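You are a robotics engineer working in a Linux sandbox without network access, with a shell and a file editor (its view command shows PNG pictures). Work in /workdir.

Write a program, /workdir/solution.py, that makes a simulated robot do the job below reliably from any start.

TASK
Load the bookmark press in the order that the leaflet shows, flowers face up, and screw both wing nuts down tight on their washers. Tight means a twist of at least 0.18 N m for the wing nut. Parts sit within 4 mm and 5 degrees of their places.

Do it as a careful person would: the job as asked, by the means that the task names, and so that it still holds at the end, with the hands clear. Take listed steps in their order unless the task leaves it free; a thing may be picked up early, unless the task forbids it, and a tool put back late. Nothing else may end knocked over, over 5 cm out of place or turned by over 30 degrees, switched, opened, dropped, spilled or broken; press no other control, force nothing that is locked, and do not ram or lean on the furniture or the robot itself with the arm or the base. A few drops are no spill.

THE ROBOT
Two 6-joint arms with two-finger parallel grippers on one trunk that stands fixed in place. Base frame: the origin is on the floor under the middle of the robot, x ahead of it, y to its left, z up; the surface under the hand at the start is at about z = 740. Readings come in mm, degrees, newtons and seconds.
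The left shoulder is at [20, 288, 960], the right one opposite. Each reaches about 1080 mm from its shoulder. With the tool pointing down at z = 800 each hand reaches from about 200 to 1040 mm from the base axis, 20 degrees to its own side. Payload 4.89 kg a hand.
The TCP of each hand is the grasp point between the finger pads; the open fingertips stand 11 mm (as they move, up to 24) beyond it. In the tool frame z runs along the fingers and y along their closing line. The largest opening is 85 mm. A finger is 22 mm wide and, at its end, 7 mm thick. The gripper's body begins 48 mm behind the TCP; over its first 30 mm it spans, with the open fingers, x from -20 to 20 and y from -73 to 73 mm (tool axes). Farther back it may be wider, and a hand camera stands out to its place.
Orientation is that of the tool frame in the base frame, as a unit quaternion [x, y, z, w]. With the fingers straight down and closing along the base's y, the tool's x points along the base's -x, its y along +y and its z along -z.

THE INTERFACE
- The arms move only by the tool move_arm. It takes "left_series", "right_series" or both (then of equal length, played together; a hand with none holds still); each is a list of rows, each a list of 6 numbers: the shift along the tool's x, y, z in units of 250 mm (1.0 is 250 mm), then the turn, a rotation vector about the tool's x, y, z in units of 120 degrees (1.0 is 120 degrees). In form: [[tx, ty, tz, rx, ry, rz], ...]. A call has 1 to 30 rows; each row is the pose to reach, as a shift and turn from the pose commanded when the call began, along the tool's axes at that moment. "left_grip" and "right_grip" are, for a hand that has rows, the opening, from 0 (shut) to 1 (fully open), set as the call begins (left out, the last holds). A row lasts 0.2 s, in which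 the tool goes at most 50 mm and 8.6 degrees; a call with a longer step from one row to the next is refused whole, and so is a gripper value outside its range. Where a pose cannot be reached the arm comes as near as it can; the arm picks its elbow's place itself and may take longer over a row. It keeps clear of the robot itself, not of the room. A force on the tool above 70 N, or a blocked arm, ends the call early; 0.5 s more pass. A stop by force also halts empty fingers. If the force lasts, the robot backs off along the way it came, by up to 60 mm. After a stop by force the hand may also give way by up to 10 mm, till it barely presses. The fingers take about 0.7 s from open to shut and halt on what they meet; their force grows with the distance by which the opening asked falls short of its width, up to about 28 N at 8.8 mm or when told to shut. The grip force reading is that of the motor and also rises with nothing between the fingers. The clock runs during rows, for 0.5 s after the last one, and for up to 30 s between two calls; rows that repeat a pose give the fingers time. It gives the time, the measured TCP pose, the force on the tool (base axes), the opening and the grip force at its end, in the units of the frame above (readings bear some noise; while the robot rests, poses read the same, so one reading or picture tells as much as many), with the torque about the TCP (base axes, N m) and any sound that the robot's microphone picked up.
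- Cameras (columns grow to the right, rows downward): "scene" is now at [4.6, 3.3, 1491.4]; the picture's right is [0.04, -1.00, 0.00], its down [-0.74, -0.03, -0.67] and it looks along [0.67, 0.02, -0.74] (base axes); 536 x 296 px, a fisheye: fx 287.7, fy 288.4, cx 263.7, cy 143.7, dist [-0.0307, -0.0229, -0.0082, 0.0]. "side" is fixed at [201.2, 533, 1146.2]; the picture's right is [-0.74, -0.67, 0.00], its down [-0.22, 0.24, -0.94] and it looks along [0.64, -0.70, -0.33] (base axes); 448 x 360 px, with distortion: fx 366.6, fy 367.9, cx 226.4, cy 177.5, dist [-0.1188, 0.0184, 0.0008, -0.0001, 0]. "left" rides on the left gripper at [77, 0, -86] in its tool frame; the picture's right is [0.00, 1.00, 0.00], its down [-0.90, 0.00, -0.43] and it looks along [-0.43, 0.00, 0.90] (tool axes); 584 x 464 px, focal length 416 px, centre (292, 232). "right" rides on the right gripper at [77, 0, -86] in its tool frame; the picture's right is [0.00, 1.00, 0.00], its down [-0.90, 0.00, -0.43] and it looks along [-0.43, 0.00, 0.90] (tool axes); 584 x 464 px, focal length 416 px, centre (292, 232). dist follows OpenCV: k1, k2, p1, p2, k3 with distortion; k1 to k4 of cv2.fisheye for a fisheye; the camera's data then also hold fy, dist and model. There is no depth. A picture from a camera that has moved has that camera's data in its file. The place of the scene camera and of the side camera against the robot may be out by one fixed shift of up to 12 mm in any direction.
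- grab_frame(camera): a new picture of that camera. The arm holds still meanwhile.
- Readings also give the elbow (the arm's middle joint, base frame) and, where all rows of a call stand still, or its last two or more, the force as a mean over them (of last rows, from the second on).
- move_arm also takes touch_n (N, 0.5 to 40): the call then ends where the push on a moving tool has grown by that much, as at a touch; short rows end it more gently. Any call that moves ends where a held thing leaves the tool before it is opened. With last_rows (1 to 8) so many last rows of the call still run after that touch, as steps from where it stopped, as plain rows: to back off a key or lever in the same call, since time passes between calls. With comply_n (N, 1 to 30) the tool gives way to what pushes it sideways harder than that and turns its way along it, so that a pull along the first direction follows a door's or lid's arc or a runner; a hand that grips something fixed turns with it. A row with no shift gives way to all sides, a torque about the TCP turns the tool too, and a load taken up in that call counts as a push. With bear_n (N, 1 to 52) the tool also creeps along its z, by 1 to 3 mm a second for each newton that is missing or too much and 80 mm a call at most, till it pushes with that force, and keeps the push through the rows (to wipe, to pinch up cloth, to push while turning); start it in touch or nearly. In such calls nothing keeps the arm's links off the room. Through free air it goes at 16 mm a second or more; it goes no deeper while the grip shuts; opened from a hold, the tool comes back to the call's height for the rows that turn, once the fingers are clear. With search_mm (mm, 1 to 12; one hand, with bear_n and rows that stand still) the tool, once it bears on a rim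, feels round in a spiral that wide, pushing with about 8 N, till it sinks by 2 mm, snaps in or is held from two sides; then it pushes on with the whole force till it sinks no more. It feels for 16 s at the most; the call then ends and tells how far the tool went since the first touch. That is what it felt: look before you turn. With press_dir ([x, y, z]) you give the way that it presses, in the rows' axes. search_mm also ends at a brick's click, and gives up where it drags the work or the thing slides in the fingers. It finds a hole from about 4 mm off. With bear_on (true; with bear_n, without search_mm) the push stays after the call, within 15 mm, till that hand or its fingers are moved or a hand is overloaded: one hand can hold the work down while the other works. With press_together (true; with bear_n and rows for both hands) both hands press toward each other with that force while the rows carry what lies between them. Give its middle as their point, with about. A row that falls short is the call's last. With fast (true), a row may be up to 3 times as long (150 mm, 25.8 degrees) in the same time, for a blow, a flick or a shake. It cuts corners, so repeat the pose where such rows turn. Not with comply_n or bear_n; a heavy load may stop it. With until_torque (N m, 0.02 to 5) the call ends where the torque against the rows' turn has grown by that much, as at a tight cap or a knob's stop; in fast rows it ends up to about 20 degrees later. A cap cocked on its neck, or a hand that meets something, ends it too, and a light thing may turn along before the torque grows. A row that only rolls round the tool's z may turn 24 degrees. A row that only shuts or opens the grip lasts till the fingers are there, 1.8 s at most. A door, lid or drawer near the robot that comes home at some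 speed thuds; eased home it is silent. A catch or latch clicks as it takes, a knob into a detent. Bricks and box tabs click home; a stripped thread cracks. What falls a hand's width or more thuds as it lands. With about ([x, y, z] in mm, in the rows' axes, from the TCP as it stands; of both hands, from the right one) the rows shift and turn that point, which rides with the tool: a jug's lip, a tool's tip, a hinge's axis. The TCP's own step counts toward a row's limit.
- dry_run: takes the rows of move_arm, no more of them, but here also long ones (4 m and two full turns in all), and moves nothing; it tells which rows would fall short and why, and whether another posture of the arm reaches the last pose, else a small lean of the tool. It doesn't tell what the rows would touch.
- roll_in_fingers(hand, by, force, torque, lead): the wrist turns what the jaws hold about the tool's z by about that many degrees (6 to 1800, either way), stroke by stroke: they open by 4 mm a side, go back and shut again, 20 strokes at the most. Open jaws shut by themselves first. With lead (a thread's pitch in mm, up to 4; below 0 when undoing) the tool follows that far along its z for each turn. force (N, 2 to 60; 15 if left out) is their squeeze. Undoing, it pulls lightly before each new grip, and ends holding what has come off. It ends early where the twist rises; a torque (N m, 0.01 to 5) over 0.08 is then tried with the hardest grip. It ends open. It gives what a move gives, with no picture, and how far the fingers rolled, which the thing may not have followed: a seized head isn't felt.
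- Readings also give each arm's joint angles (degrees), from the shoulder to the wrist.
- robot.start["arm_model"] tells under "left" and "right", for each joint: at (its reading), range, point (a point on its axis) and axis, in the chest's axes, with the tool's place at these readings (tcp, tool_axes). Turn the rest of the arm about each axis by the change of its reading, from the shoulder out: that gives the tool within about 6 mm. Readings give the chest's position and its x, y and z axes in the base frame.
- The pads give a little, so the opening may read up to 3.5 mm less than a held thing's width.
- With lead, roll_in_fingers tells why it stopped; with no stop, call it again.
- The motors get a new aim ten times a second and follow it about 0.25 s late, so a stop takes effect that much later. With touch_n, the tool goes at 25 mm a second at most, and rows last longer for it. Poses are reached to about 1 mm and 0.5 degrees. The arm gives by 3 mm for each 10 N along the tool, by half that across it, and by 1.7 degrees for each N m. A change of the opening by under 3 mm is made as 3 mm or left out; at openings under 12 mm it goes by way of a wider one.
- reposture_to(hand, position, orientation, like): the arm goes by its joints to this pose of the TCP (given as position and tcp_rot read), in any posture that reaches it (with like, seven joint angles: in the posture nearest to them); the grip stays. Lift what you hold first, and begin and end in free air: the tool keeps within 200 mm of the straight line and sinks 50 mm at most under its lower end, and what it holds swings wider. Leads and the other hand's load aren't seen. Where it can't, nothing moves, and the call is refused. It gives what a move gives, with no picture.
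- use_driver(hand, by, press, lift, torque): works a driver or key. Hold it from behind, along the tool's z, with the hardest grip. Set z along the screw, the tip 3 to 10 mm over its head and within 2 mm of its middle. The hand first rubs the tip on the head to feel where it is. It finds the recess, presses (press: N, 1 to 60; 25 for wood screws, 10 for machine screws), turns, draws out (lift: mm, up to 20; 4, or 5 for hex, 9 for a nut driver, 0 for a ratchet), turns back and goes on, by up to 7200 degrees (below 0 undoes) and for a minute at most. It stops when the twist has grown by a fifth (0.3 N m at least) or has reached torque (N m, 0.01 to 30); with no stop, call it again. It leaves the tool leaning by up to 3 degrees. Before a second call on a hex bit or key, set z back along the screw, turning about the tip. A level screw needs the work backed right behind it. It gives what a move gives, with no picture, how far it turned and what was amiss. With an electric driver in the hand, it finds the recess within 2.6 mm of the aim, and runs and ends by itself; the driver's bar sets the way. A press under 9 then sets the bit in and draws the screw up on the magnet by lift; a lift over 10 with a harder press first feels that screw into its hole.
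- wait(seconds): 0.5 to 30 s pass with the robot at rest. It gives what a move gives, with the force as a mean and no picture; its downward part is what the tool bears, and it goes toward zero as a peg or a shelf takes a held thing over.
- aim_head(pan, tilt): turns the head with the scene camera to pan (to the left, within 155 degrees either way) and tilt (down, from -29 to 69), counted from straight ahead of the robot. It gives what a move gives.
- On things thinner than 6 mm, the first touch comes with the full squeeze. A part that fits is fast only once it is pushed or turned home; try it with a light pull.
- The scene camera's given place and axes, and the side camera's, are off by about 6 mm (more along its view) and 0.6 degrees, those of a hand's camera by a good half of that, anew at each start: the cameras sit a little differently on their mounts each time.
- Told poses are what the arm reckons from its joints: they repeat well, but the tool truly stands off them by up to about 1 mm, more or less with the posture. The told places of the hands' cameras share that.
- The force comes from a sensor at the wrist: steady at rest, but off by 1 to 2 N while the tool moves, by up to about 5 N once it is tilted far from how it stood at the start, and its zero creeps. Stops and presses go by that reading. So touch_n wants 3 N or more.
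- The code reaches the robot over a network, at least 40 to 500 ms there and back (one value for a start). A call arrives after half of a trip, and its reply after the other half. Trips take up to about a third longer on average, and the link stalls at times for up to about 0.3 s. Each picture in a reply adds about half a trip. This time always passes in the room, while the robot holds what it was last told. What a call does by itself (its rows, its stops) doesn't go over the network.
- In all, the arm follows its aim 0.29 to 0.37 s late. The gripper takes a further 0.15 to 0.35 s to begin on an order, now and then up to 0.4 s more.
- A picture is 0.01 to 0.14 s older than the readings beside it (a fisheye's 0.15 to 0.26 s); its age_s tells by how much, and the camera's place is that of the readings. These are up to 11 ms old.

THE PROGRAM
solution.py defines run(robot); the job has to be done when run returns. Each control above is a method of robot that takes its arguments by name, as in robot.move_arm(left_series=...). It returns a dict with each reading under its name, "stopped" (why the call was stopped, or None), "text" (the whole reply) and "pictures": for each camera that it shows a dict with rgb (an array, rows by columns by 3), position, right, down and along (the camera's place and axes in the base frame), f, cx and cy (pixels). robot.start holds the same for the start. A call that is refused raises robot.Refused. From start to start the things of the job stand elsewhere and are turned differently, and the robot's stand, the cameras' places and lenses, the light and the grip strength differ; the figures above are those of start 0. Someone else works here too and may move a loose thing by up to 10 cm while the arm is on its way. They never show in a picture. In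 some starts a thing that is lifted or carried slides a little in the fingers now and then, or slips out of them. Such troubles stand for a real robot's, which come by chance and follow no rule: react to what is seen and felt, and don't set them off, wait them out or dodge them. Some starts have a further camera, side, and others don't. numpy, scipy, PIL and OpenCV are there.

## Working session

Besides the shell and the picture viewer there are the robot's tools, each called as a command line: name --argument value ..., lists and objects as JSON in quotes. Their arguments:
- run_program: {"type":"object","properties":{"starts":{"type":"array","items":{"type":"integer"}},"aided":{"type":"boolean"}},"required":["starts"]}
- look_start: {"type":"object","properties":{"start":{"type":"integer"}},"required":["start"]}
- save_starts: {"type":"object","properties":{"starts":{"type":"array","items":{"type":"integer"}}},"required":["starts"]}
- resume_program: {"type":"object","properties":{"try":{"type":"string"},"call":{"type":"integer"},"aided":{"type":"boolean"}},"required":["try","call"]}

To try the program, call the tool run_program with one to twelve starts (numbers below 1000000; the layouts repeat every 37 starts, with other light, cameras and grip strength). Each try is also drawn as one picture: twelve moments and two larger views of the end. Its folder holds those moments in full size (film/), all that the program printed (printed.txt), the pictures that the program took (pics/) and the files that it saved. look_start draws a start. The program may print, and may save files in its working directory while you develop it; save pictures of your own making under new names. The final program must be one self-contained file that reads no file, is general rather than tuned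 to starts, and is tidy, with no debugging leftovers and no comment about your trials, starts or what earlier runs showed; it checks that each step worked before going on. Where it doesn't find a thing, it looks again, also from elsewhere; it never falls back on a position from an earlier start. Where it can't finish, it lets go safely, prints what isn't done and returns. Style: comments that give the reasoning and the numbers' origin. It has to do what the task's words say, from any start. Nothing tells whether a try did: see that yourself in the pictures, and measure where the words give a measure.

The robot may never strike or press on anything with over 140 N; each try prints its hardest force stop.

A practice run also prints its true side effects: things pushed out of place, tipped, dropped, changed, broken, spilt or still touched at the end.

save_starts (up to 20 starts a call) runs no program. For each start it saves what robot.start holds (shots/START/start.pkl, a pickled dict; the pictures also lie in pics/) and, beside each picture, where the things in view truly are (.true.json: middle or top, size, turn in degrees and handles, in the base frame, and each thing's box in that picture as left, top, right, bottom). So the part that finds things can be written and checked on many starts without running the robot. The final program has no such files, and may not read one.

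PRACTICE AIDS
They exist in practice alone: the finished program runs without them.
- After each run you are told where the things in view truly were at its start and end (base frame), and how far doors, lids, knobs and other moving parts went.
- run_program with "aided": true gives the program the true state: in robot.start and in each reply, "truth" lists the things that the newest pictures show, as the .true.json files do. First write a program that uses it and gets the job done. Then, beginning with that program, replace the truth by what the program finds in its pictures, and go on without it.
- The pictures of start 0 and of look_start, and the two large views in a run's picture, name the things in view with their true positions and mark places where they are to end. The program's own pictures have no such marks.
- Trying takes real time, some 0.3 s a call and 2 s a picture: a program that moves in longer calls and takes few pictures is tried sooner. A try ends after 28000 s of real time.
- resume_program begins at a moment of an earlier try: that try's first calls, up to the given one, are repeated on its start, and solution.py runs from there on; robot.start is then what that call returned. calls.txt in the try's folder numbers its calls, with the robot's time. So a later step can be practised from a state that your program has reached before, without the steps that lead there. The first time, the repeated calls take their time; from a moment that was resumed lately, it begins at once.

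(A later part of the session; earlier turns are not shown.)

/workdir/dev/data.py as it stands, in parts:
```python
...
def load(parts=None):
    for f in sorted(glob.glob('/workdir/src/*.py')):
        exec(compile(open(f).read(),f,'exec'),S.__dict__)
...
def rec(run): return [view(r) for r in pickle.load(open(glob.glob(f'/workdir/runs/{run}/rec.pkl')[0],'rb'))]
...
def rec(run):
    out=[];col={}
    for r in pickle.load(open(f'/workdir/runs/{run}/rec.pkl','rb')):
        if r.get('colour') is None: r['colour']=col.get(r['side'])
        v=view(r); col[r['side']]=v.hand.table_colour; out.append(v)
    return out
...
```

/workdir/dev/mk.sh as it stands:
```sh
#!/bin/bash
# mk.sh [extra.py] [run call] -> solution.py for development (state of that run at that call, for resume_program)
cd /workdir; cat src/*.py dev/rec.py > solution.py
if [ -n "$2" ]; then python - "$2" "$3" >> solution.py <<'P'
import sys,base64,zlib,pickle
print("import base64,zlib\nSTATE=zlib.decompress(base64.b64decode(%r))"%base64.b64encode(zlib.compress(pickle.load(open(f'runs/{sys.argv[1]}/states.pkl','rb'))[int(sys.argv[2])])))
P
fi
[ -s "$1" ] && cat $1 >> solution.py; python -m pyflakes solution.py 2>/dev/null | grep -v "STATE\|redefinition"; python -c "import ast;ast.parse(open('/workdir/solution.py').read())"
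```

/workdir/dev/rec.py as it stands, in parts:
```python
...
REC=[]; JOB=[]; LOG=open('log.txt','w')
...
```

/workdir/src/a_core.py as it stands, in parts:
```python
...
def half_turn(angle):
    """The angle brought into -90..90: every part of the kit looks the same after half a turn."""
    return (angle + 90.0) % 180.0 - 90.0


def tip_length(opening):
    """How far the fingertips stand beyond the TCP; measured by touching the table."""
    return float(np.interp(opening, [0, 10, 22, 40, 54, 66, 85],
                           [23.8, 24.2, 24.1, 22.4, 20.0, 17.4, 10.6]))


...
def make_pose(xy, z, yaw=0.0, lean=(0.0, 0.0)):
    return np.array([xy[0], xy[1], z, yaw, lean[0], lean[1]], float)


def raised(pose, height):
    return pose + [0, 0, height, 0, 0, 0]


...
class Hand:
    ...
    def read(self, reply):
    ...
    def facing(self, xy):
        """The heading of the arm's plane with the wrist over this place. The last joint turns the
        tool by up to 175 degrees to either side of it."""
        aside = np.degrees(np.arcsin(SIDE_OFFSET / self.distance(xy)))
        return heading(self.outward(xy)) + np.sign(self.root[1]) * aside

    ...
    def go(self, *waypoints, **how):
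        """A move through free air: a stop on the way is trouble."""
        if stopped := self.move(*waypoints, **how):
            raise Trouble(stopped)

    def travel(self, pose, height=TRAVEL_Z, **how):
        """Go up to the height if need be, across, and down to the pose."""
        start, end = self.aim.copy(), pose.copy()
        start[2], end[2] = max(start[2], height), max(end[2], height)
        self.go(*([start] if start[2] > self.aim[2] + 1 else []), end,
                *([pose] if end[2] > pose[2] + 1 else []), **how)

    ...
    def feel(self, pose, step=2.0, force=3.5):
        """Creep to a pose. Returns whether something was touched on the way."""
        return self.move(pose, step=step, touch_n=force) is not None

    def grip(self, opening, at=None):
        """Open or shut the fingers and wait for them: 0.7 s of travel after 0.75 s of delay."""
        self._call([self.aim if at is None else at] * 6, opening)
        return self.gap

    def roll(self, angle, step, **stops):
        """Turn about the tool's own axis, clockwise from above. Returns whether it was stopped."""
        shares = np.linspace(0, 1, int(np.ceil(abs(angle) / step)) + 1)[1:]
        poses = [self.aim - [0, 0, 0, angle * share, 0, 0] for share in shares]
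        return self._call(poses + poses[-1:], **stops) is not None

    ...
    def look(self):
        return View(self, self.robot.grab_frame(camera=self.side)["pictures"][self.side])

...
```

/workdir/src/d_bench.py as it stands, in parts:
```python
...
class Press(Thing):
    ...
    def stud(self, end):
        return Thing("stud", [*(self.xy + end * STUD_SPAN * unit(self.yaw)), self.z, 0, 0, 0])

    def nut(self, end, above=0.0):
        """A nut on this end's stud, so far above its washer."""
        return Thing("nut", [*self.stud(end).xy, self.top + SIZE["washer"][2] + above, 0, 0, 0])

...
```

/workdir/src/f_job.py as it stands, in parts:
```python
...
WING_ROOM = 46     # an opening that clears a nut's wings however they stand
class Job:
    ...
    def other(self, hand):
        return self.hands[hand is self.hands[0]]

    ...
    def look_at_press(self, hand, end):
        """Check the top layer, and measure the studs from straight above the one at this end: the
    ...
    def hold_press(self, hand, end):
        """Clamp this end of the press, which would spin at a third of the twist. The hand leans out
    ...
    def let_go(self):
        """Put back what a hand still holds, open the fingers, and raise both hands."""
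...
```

```bash
cd /workdir/dev && python - <<'P'
from data import *
R=pickle.load(open('/workdir/runs/028_start114/rec.pkl','rb'))
for i,r in list(enumerate(R))[-10:]:
    print(i,r['name'],r['by'],r['n'],r['side'],[(x['centre'],x.get('yaw')) for x in r['truth'] if 'nut' in x['name']])
print([x for x in R[-1]['truth'] if 'nut' in x['name']][0])
P
cd ..; grep -n "twist\|stroke\|seated" runs/028_start114/log.txt | cut -c1-160 | tail -20; tail -75 runs/028_start114/log.txt | grep "t=" | cut -c1-150 | head -34
```

```text
86 look_at shift 502 right [([731.0, -243.0, 817.0], -7.0), ([995.0, -64.0, 749.0], 0.0)]
87 pick shift 504 right [([731.0, -243.0, 817.0], -7.0), ([995.0, -64.0, 749.0], 0.0)]
88 look_at_press fit 521 right [([731.0, -243.0, 817.0], -7.0), ([792.0, -20.0, 749.0], -1.0)]
89 look_at fit 523 right [([731.0, -243.0, 817.0], -7.0), ([792.0, -20.0, 749.0], -1.0)]
90 pick fit 525 right [([731.0, -243.0, 817.0], -7.0), ([792.0, -20.0, 749.0], -1.0)]
91 start_on_stud fit 540 right [([731.0, -243.0, 817.0], -7.0), ([733.0, -96.0, 837.0], 110.0)]
92 look_at_press tighten 553 left [([731.0, -242.0, 817.0], -7.0), ([734.0, -96.0, 822.0], -110.0)]
93 tighten <lambda> 612 left [([732.0, -242.0, 816.0], -7.0), ([736.0, -96.0, 816.0], 155.0)]
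94 look_at_press _run 620 left [([732.0, -242.0, 817.0], -7.0), ([735.0, -96.0, 817.0], 155.0)]
95 look_at_press _run 660 right [([734.0, -242.0, 817.0], -6.0), ([736.0, -96.0, 817.0], -171.0)]
{'name': 'wing nut', 'centre': [734.0, -242.0, 817.0], 'size': [37.0, 16.0, 18.0], 'yaw': -6.0, 'tilt': 0, 'foot_top_z': [807.0, 826.0]}
1188:   >> stroke 0.0 15.6 [ 732.1  -242.7   833.5   -86.35    0.      0.  ] [-1.7  0.4 -0.3] [-0.07 -0.07  0.07]
1199:   >> twist -32.992448443147076 0.45
1200:   >> stroke 0.45 14.8 [ 731.8  -242.6   833.7   -32.99   -0.28   -0.15] [-4.   0.7  0. ] [-0.04 -0.04  0.46]
1205:   >> seated -2.0
1353:   >> stroke 0.0 15.6 [ 734.7   -94.9   834.   -118.15    0.14    0.22] [1.2 0.9 3.1] [ 0.09 -0.11  0.03]
1362:   >> stroke 0.0 15.1 [ 734.9   -94.8   832.   -118.56   -0.02    0.26] [-1.2  2.7  0.5] [ 0.12 -0.2   0.02]
1371:   >> stroke 0.0 15.1 [ 734.3   -94.1   833.   -118.41   -0.06    0.1 ] [-0.3  1.5 -0.2] [ 0.17 -0.2   0.  ]
1380:   >> stroke 0.0 15.6 [ 734.6   -94.4   833.8  -118.51   -0.1    -0.06] [ 0.   2.1 -0.5] [ 0.04 -0.14  0.01]
1389:   >> stroke 0.0 15.6 [ 734.6   -94.8   833.9  -118.31    0.      0.  ] [-0.5  2.9  0.3] [ 0.03 -0.11 -0.02]
1398:   >> stroke 0.0 15.1 [ 735.    -94.6   833.7  -118.31   -0.06    0.1 ] [-0.3  2.1  0.9] [ 0.17 -0.11  0.  ]
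1407:   >> stroke 0.0 14.4 [ 734.6   -95.4   833.5  -118.31   -0.22    0.14] [-0.9  0.1 -0.5] [ 0.17 -0.07 -0.03]
1416:   >> stroke 0.0 14.4 [ 735.    -94.5   833.9  -118.51   -0.02    0.26] [-0.7  3.4  0.1] [-0.06 -0.13  0.01]
1425:   >> stroke 0.0 14.4 [ 734.6   -94.5   834.   -118.51   -0.1    -0.06] [0.5 1.7 0. ] [ 0.09 -0.11  0.02]
1434:   >> stroke 0.0 14.4 [ 734.4   -94.7   833.9  -118.15   -0.18    0.29] [ 0.   2.9 -0.2] [-0.06 -0.17  0.01]
1443:   >> stroke 0.0 14.4 [ 734.5   -94.5   833.9  -118.41    0.      0.  ] [-1.   2.1  0.2] [ 0.09 -0.22  0.01]
1452:   >> stroke 0.0 14.4 [ 735.2   -94.5   834.3  -118.66   -0.12    0.2 ] [-0.7  2.8 -0.1] [ 0.06 -0.16  0.02]
1463:   >> twist -50.82320145194525 0.30000000000000004
1466:   >> twist -51.79829797924968 0.49
1467:   >> stroke 0.49 14.8 [735.7  -95.5  834.1  -51.8   -0.16   0.2 ] [-0.4 -0.3 -0.3] [-0.05 -0.22  0.47]
1472:   >> seated -0.5
   t=1511.5 p=[ 734.5 -242.1  879.3   -3.     0.1   -0. ] F=[-0.9, 1.0, -0.3] T=[-0.14, -0.14, -0.03] gap=46.4 
   t=1516.3 p=[733.5 -90.4 861.9 -89.8   0.1 -25.1] F=[-0.8, -1.3, -1.3] T=[0.06, -0.08, 0.02] gap=80.4 
   t=1520.7 p=[733.6 -90.3 791.8 -89.8   0.1 -25.1] F=[-0.9, -0.9, -1.7] T=[0.0, -0.08, 0.04] gap=80.4 
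   t=1523.5 p=[733.6 -90.2 791.9 -89.8   0.2 -25.1] F=[-1.1, 0.0, -1.0] T=[0.16, -0.04, 0.08] gap=54.0 
   t=1527.4 p=[ 734.3 -242.   833.7   -2.9    0.1   -0. ] F=[-1.2, 0.8, 0.2] T=[-0.09, -0.18, 0.0] gap=46.4 
   t=1530.4 p=[ 734.3 -242.1  833.8   -2.9    0.1   -0.1] F=[-1.1, 0.3, 0.2] T=[-0.12, -0.21, 0.0] gap=15.6 
   t=1531.8 p=[ 734.3 -242.1  833.8   -1.4    0.1   -0.1] F=[-1.0, 0.3, 0.4] T=[-0.06, -0.23, -0.08] gap=15.6 
   t=1533.2 p=[ 734.3 -242.1  833.8    0.6    0.1   -0.1] F=[-1.2, 0.3, 0.2] T=[-0.01, -0.14, -0.07] gap=15.6 
   t=1534.6 p=[ 734.4 -242.1  833.8    2.5    0.1   -0.1] F=[-1.0, 0.3, 0.1] T=[0.0, -0.18, -0.03] gap=15.6 
   t=1536.1 p=[ 734.4 -242.1  833.8    4.6    0.2   -0.1] F=[-1.4, 0.9, 0.0] T=[-0.07, -0.21, -0.08] gap=15.6 
   t=1537.5 p=[ 734.4 -242.   833.8    6.7    0.2   -0.1] F=[-0.7, 0.8, -0.2] T=[-0.13, -0.14, -0.02] gap=15.6 
   t=1538.8 p=[ 734.4 -242.   833.8    8.5    0.2   -0.1] F=[-0.8, 0.6, -0.1] T=[-0.07, -0.17, -0.04] gap=15.6 
   t=1540.2 p=[ 734.4 -242.   833.8   10.8    0.2   -0.1] F=[-0.9, 0.8, 0.0] T=[-0.11, -0.23, -0.07] gap=15.6 
   t=1541.6 p=[ 734.4 -242.   833.8   13.     0.2   -0.1] F=[-0.9, 1.1, 0.2] T=[-0.16, -0.21, -0.07] gap=15.6 
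   t=1543.0 p=[ 734.4 -242.   833.8   14.6    0.2   -0.1] F=[-1.1, 0.8, 0.1] T=[-0.1, -0.19, -0.07] gap=15.6 
   t=1544.3 p=[ 734.4 -242.   833.8   16.7    0.2    0. ] F=[-1.1, 0.4, 0.0] T=[-0.05, -0.21, -0.05] gap=15.6 
   t=1545.7 p=[ 734.4 -241.9  833.8   18.8    0.2   -0.1] F=[-0.9, 1.0, 0.1] T=[-0.07, -0.08, -0.04] gap=15.6 
   t=1547.1 p=[ 734.4 -241.9  833.8   20.7    0.2   -0.1] F=[-0.8, 0.8, -0.1] T=[-0.07, -0.09, -0.04] gap=15.6 
   t=1548.5 p=[ 734.3 -241.9  833.8   22.7    0.2   -0.1] F=[-0.9, 0.6, 0.2] T=[-0.05, -0.1, -0.03] gap=15.6 
   t=1549.9 p=[ 734.3 -241.9  833.8   24.6    0.2    0. ] F=[-1.2, 0.2, 0.3] T=[0.0, -0.14, -0.05] gap=15.6 
   t=1551.3 p=[ 734.3 -241.9  833.8   26.6    0.2    0.1] F=[-1.0, 0.8, -0.2] T=[-0.07, -0.16, -0.05] gap=15.6 
   t=1552.7 p=[ 734.3 -241.9  833.9   28.5    0.3   -0.1] F=[-0.9, 0.5, -0.1] T=[-0.04, -0.15, -0.05] gap=15.6 
   t=1554.2 p=[ 734.3 -241.8  833.9   30.5    0.1   -0.1] F=[-1.1, 0.6, 0.0] T=[-0.07, -0.24, -0.09] gap=15.6 
   t=1555.5 p=[ 734.3 -241.8  833.9   32.6    0.1   -0.1] F=[-1.0, 0.8, -0.2] T=[-0.08, -0.15, -0.08] gap=15.6 
   t=1557.0 p=[ 734.3 -241.8  833.9   34.7    0.1   -0.1] F=[-1.2, 0.6, 0.2] T=[-0.04, -0.14, -0.05] gap=15.6 
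   t=1558.3 p=[ 734.2 -241.8  833.9   36.8    0.1    0. ] F=[-1.4, 0.6, 0.4] T=[-0.08, -0.13, 0.0] gap=15.6 
   t=1559.8 p=[ 734.2 -241.8  833.9   38.8    0.1   -0.1] F=[-1.4, 0.5, 0.3] T=[-0.04, -0.11, 0.0] gap=15.6 
   t=1561.2 p=[ 734.2 -241.8  833.9   40.7    0.1   -0.1] F=[-1.1, 1.1, -0.4] T=[-0.13, -0.24, -0.08] gap=15.6 
   t=1562.6 p=[ 734.1 -241.8  833.9   42.7    0.1   -0.1] F=[-1.4, 0.9, 0.4] T=[-0.1, -0.16, -0.02] gap=15.6 
   t=1564.0 p=[ 734.1 -241.8  833.9   44.7    0.1   -0.1] F=[-1.3, 0.7, 0.9] T=[-0.09, -0.09, 0.01] gap=15.6 
   t=1565.4 p=[ 734.  -241.8  833.9   46.8    0.1    0. ] F=[-1.4, 0.9, 0.3] T=[-0.09, -0.1, -0.01] gap=15.6 
   t=1566.8 p=[ 734.  -241.8  833.9   48.7    0.     0. ] F=[-1.2, 0.5, 0.0] T=[-0.02, -0.12, -0.07] gap=15.6 
   t=1569.6 p=[ 734.  -241.8  833.9   48.8    0.     0. ] F=[-1.2, 0.5, -0.3] T=[-0.05, -0.17, -0.01] gap=46.4 
   t=1572.6 p=[733.6 -90.2 791.9 -89.8   0.2 -25.1] F=[-0.8, -0.7, -1.6] T=[-0.01, -0.06, 0.03] gap=68.8 
```

```bash
cd /workdir && grep "STEP" runs/028_start114/log.txt | tail -5; awk '/^#62[0-9] /{f=1} /^#630 /{f=0} f' runs/028_start114/log.txt | grep "t=" | cut -c1-120; awk '/^#60[5-9] /{f=1} /^#613 /{f=0} f' runs/028_start114/log.txt | cut -c1-220; head -c 1500 runs/028_start114/calls.txt | tail -c 500
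```

```text
   >> STEP 434 tighten a wing nut
   >> STEP 499 put on a wing nut
   >> STEP 519 put on a wing nut
   >> STEP 550 tighten a wing nut
   >> STEP 616 None
   t=1431.6 p=[735.8 -95.5 879.6 -21.1   0.1  -0. ] F=[-1.5, 0.2, -0.2] T=[-0.03, -0.21, -0.03] gap=46.4 
   t=1436.4 p=[ 735.4 -247.1  860.7   89.6    0.1   25.1] F=[-0.1, 0.4, -0.6] T=[-0.04, 0.01, 0.07] gap=80.8 
   t=1440.6 p=[ 735.4 -247.8  791.4   89.6    0.1   25.1] F=[-0.5, 0.0, -0.3] T=[0.01, -0.04, 0.04] gap=80.8 
   t=1443.5 p=[ 735.  -247.8  791.2   89.8    0.2   25.1] F=[0.1, -0.4, 0.1] T=[0.14, 0.19, 0.09] gap=54.0 
   t=1447.3 p=[736.  -95.4 834.7 -21.1   0.1  -0. ] F=[-0.7, -0.3, 0.5] T=[0.03, -0.07, -0.02] gap=46.4 
   t=1450.3 p=[736.2 -95.4 833.9 -21.1   0.1   0.1] F=[-0.5, 0.9, -0.2] T=[-0.01, -0.07, -0.02] gap=15.6 
   t=1451.7 p=[736.2 -95.3 833.9 -19.2   0.1   0.1] F=[-1.6, -0.3, 0.1] T=[0.1, -0.18, -0.08] gap=15.6 
   t=1453.1 p=[736.3 -95.5 833.9 -17.1   0.1   0.2] F=[-0.9, 1.4, 0.4] T=[0.2, -0.13, -0.07] gap=15.6 
   t=1454.5 p=[736.3 -95.5 833.9 -15.2   0.1   0.1] F=[-1.2, 0.2, 0.1] T=[0.03, -0.15, -0.07] gap=15.6 
#605 grip<turn_nut<tighten move_arm {'left_series': '6 rows to [0.0, 0.0, 0.0, 0.0, 0.0, 0.0]', 'left_grip': 0.54}
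   t=1389.7 p=[ 733.9  -95.5  834.5 -118.2   -0.1    0.1] F=[-0.8, 0.3, 0.7] T=[-0.06, -0.11, -0.02] gap=46.4 
#606 roll<tighten move_arm {'left_series': '9 rows to [0.0, 0.0, 0.0, -0.0, -0.0, -180.0]'}
   t=1392.5 p=[734.4 -95.4 834.6  61.8   0.   -0.3] F=[-0.3, -0.3, 0.0] T=[0.03, -0.04, -0.02] gap=46.4 
#607 grip<turn_nut<tighten move_arm {'left_series': '6 rows to [0.1, 0.0, 0.1, -0.0, -0.0, -0.0]', 'left_grip': 0.0}
   t=1395.5 p=[734.2 -95.4 834.5  61.7   0.1  -0.1] F=[-1.0, 0.0, 0.4] T=[0.02, -0.03, -0.03] gap=14.4 
#608 roll<turn_nut<tighten move_arm {'left_series': '16 rows to [0.0, 0.0, 0.0, 0.0, -0.0, 180.0]', 'until_torque': 0.2}
   t=1399.9 p=[735.1 -95.5 834.1 -49.8  -0.2   0.2] F=[-0.9, 0.2, 0.0] T=[0.01, -0.17, -0.06] gap=14.8 NOTE ['stopped in row 10 (left hand): the torque grew by the amount asked; the commanded pose is now the measured one
#609 roll<turn_nut<tighten move_arm {'left_series': '2 rows to [0.0, 0.0, 0.0, 0.0, -0.0, 2.0]'}
   t=1401.3 p=[735.3 -95.4 834.1 -50.8  -0.2   0.2] F=[-0.5, 0.0, -0.1] T=[-0.07, -0.22, 0.28] gap=14.8 
   >> twist -50.82320145194525 0.30000000000000004
#610 roll<turn_nut<tighten move_arm {'left_series': '2 rows to [0.0, 0.0, 0.0, -0.0, -0.0, 1.2]'}
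   t=1402.7 p=[735.7 -95.5 834.1 -51.8  -0.2   0.2] F=[-0.4, -0.3, -0.3] T=[-0.05, -0.22, 0.47] gap=14.8 
   >> twist -51.79829797924968 0.49
   >> stroke 0.49 14.8 [735.7  -95.5  834.1  -51.8   -0.16   0.2 ] [-0.4 -0.3 -0.3] [-0.05 -0.22  0.47]
#611 grip<turn_nut<tighten move_arm {'left_series': '6 rows to [0.0, 0.0, 0.0, 0.0, 0.0, 0.0]', 'left_grip': 0.54}
   t=1405.3 p=[734.9 -95.4 833.6 -52.7  -0.2   0.2] F=[-1.1, -0.2, 0.2] T=[0.04, -0.15, -0.02] gap=45.6 
#612 tighten grab_frame {'camera': 'left'}
   >> view 93
   >> seated -0.5
rm
52 129.8 s grab_frame
53 133.2 s move_arm
54 137.2 s move_arm
55 137.6 s grab_frame
56 141.0 s move_arm
57 141.3 s grab_frame
58 144.1 s move_arm
59 145.9 s move_arm
60 148.5 s move_arm
61 150.0 s move_arm
62 151.8 s move_arm
63 153.1 s move_arm
64 154.5 s move_arm
65 156.2 s move_arm
66 157.6 s move_arm
67 159.0 s move_arm
68 160.4 s move_arm
69 161.9 s move_arm
70 163.3 s move_arm
71 168.1 s move_arm
72 170.7 s move_arm
73 172.5 s move_arm
74 178.7 s move_arm
75 179.1 s grab_frame
76 181.9 
```

```bash
cd /workdir && cat > tmp/t.py <<'P'
def _run(robot):
    job=Job(robot); press=job.press
    def yaw(hand,nut):
        hand.look(); t=min([x for x in REC[-1]['truth'] if 'nut' in x['name']],key=lambda x:np.linalg.norm(np.array(x['centre'][:2])-nut.xy)); return t['yaw']
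    def steps(hand,nut,d,n,limit,zero,every=3):
        out=[]
        for k in range(n):
            hand.roll(d,3); T=hand.torque[2]-zero
            out.append(f"{hand.pose[3]:.1f}:{T:.2f}"+(f"[{yaw(hand,nut):.0f}]" if k%every==every-1 or abs(T)>limit else ""))
            if abs(T)>limit: break
        print('   ',' '.join(out))
    for end in (-1,1):
        hand=job.hands[int(press.stud(end).xy[1]<press.xy[1])]
        view=job.look_at_press(hand,end); nut=press.nut(end); middle=hand.facing(nut.xy)
        w=middle+half_turn(yaw(hand,nut)-middle)
        pose=make_pose(nut.xy,nut.z+2.5+tip_length(15.5),w)
        hand.travel(raised(pose,45),opening=WING_ROOM); job.hold_press(job.other(hand),-end); hand.feel(pose,step=4)
        def at(off):
            hand.grip(WING_ROOM); w=middle+half_turn(yaw(hand,nut)-middle); pose[3]=w+off; hand.go(pose,rest=2); zero=hand.torque[2]; hand.grip(0,pose)
            print('grip at',round(pose[3],1),'nut',round(w),'->',yaw(hand,nut),'gap',hand.gap,'T',round(hand.torque[2]-zero,2)); return zero
        if end==-1:
            z=at(22); print('undo'); steps(hand,nut,-0.6,21,9,z)
            z=at(-22); print('tighten'); steps(hand,nut,1,30,0.7,z)
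            z=at(22); print('undo'); steps(hand,nut,-0.6,21,9,z)
        else:
            z=at(-22); print('tighten'); steps(hand,nut,0.8,24,1.2,z,2)
            z=at(22); print('undo'); steps(hand,nut,-0.8,21,9,z)
            hand.grip(25)
            r=robot.roll_in_fingers(hand=hand.side,by=200,lead=1.0,torque=0.3); hand.read(r); hand.aim=hand.pose.copy()
            print([l for l in r['text'].split('\n') if not l.startswith(('left_','right_','time_s','chest','head'))])
            z=at(22); print('undo'); steps(hand,nut,-0.6,21,9,z)
        hand.grip(WING_ROOM); job.let_go()
P
dev/mk.sh tmp/t.py 028_start114 616
```

```text
(no output)
```

resume_program --try "028_start114" --call 616 --aided true

```text
start 114: the program ran to its end; ended at 1760 s after 223 calls; force stops 0; side effects: none; picture: runs/029_start114/film.png
truly, at the start (base frame, mm): press base middle [850.0, -207.0, 781.0], turned -95.0 degrees; white blotter middle [870.0, 73.0, 751.0], turned -90.0 degrees; cover card middle [955.0, 73.0, 751.0], turned -92.0 degrees; pink blotter middle [702.0, -436.0, 751.0], turned -87.0 degrees; cover card middle [786.0, -430.0, 751.0], turned -85.0 degrees; blue blotter middle [871.0, -425.0, 751.0], turned -85.0 degrees; cover card middle [956.0, -420.0, 751.0], turned -87.0 degrees; green blotter middle [700.0, 75.0, 751.0], turned -92.0 degrees; cover card middle [785.0, 74.0, 751.0], turned -90.0 degrees; top board middle [941.0, -184.0, 747.0], turned -84.0 degrees; thick washer middle [781.0, -286.0, 743.0], turned -177.0 degrees; thick washer middle [788.0, -179.0, 743.0], turned 91.0 degrees; wing nut middle [722.0, -149.0, 749.0], turned 118.0 degrees; wing nut middle [995.0, -64.0, 749.0], turned 0.0 degrees; batten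 rest middle [834.0, -427.0, 744.0], turned -86.0 degrees; viola seed tin middle [758.0, -650.0, 748.0], turned -82.0 degrees
truly, at the end (base frame, mm): press base middle [734.0, -169.0, 781.0], turned -91.0 degrees; white blotter middle [734.0, -170.0, 758.0], turned -91.0 degrees; cover card middle [734.0, -169.0, 786.0], turned -90.0 degrees; pink blotter middle [735.0, -169.0, 766.0], turned -90.0 degrees; cover card middle [735.0, -170.0, 762.0], turned -91.0 degrees; blue blotter middle [734.0, -169.0, 774.0], turned -90.0 degrees; cover card middle [734.0, -169.0, 778.0], turned -90.0 degrees; green blotter middle [734.0, -170.0, 782.0], turned -90.0 degrees; cover card middle [734.0, -170.0, 770.0], turned -90.0 degrees; top board middle [734.0, -170.0, 795.0], turned -90.0 degrees; thick washer middle [734.0, -243.0, 804.0], turned 170.0 degrees; thick washer middle [735.0, -97.0, 804.0], turned 81.0 degrees; wing nut middle [733.0, -242.0, 817.0], turned 6.0 degrees; wing nut middle [735.0, -96.0, 817.0], turned 168.0 degrees; batten rest middle [832.0, 74.0, 744.0], turned -91.0 degrees; batten rest middle [834.0, -427.0, 744.0], turned -86.0 degrees
grip at 16.0 nut -6 -> -6.0 gap 14.4 T 0.0
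undo
    16.4:-0.04 17.0:-0.07 17.6:0.00[-5] 18.1:0.03 19.1:0.01 19.5:-0.08[-3] 20.0:0.00 20.5:0.03 21.2:0.00[-1] 21.7:0.00 22.4:-0.02 22.8:0.04[0] 23.4:-0.03 24.2:-0.02 24.8:-0.06[2] 25.3:-0.06 26.3:-0.08 26.7:-0.08[4] 27.2:0.01 27.7:-0.07 28.2:0.01[5]
grip at -17.0 nut 5 -> 5.0 gap 14.4 T 0.04
tighten
    -17.6:0.08 -18.6:0.05 -19.7:0.13[3] -20.7:0.07 -21.6:0.10 -22.5:0.07[0] -23.8:0.09 -24.7:0.10 -25.7:0.10[-3] -26.5:0.07 -27.5:0.09 -28.7:0.13[-6] -29.5:0.14 -30.3:0.17 -31.4:0.26[-7] -32.3:0.39 -33.1:0.41 -33.7:0.53[-7] -34.6:0.66 -35.4:0.72[-7]
grip at 15.0 nut -7 -> -7.0 gap 14.4 T -0.01
undo
    14.8:-0.05 15.4:-0.05 15.9:-0.03[-6] 16.9:-0.03 17.2:-0.06 17.8:-0.04[-4] 18.5:-0.06 18.9:-0.05 19.9:-0.07[-2] 20.4:-0.03 20.8:-0.05 21.5:-0.06[0] 21.9:-0.02 22.6:-0.03 23.1:-0.06[1] 24.1:-0.05 24.5:-0.06 24.9:-0.02[3] 25.7:-0.01 26.1:0.01 27.1:-0.04[5]
grip at -46.0 nut -24 -> 156.0 gap 14.4 T 0.0
tighten
    -46.5:0.12 -47.3:0.17[156] -48.0:0.19 -48.8:0.23[156] -49.4:0.26 -50.4:0.33[155] -50.7:0.43 -51.3:0.50[155] -52.2:0.59 -52.9:0.64[155] -53.5:0.82 -53.9:0.90[155] -54.6:1.05 -55.1:1.14[155] -55.9:1.13 -56.2:1.32[154]
grip at -3.0 nut -25 -> 155.0 gap 14.4 T 0.01
undo
    -2.6:-0.05 -1.7:-0.06 -0.8:-0.05[158] -0.2:-0.09 0.8:-0.05 1.5:-0.07[160] 2.5:-0.08 3.1:-0.09 4.1:-0.06[162] 4.6:-0.05 5.5:-0.06 6.5:-0.04[165] 7.1:-0.08 8.1:-0.07 8.7:-0.08[167] 9.4:-0.08 10.4:-0.06 11.0:-0.09[169] 11.9:-0.07 12.6:-0.09 13.6:-0.06[172]
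['fingers rolled: 59.0', 'strokes: 2', 'stopped: the twist at the wrist rose to the torque asked for']
grip at -3.0 nut -25 -> 156.0 gap 14.4 T 0.07
undo
    -2.6:-0.06 -2.1:-0.07 -1.4:-0.07[157] -0.8:-0.05 0.1:-0.07 0.6:-0.07[159] 1.0:-0.06 1.6:-0.09 2.3:-0.09[161] 2.7:-0.07 3.4:-0.07 4.1:-0.08[162] 4.6:-0.06 5.3:-0.08 5.8:-0.08[164] 6.4:-0.07 7.0:-0.08 7.7:-0.08[166] 8.4:-0.07 8.8:-0.07 9.4:-0.09[168]
end board {1: ['washer', 'nut', 'tight'], -1: ['washer', 'nut', 'tight']}
```

```bash
cd /workdir && grep -h "NOTE" runs/029_start114/log.txt runs/027_*/log.txt | sed 's/.*NOTE//' | cut -c1-110 | sed 's/row [0-9]*//' | sort | uniq -c | sort -rn | head; dev/mk.sh
```

```text
      6  ["stopped in  (right hand): the force on the tool changed by as much as was asked; the commanded pose no
      6  ["stopped in  (right hand): the force on the tool changed by as much as was asked; the commanded pose n
      5  ['stopped in  (left hand): the torque grew by the amount asked; the commanded pose is now the measured 
      5  ["stopped in  (left hand): the force on the tool changed by as much as was asked; the commanded pose no
      4  ['stopped in  (right hand): the torque grew by the amount asked; the commanded pose is now the measured 
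      3  ['stopped in  (right hand): the torque grew by the amount asked; the commanded pose is now the measured
      2  ['stopped in  (right hand): the held thing left the tool; the commanded pose is now the measured one']
      1  ['fingers rolled: 59.0', 'strokes: 2', 'stopped: the twist at the wrist rose to the torque asked for']
```

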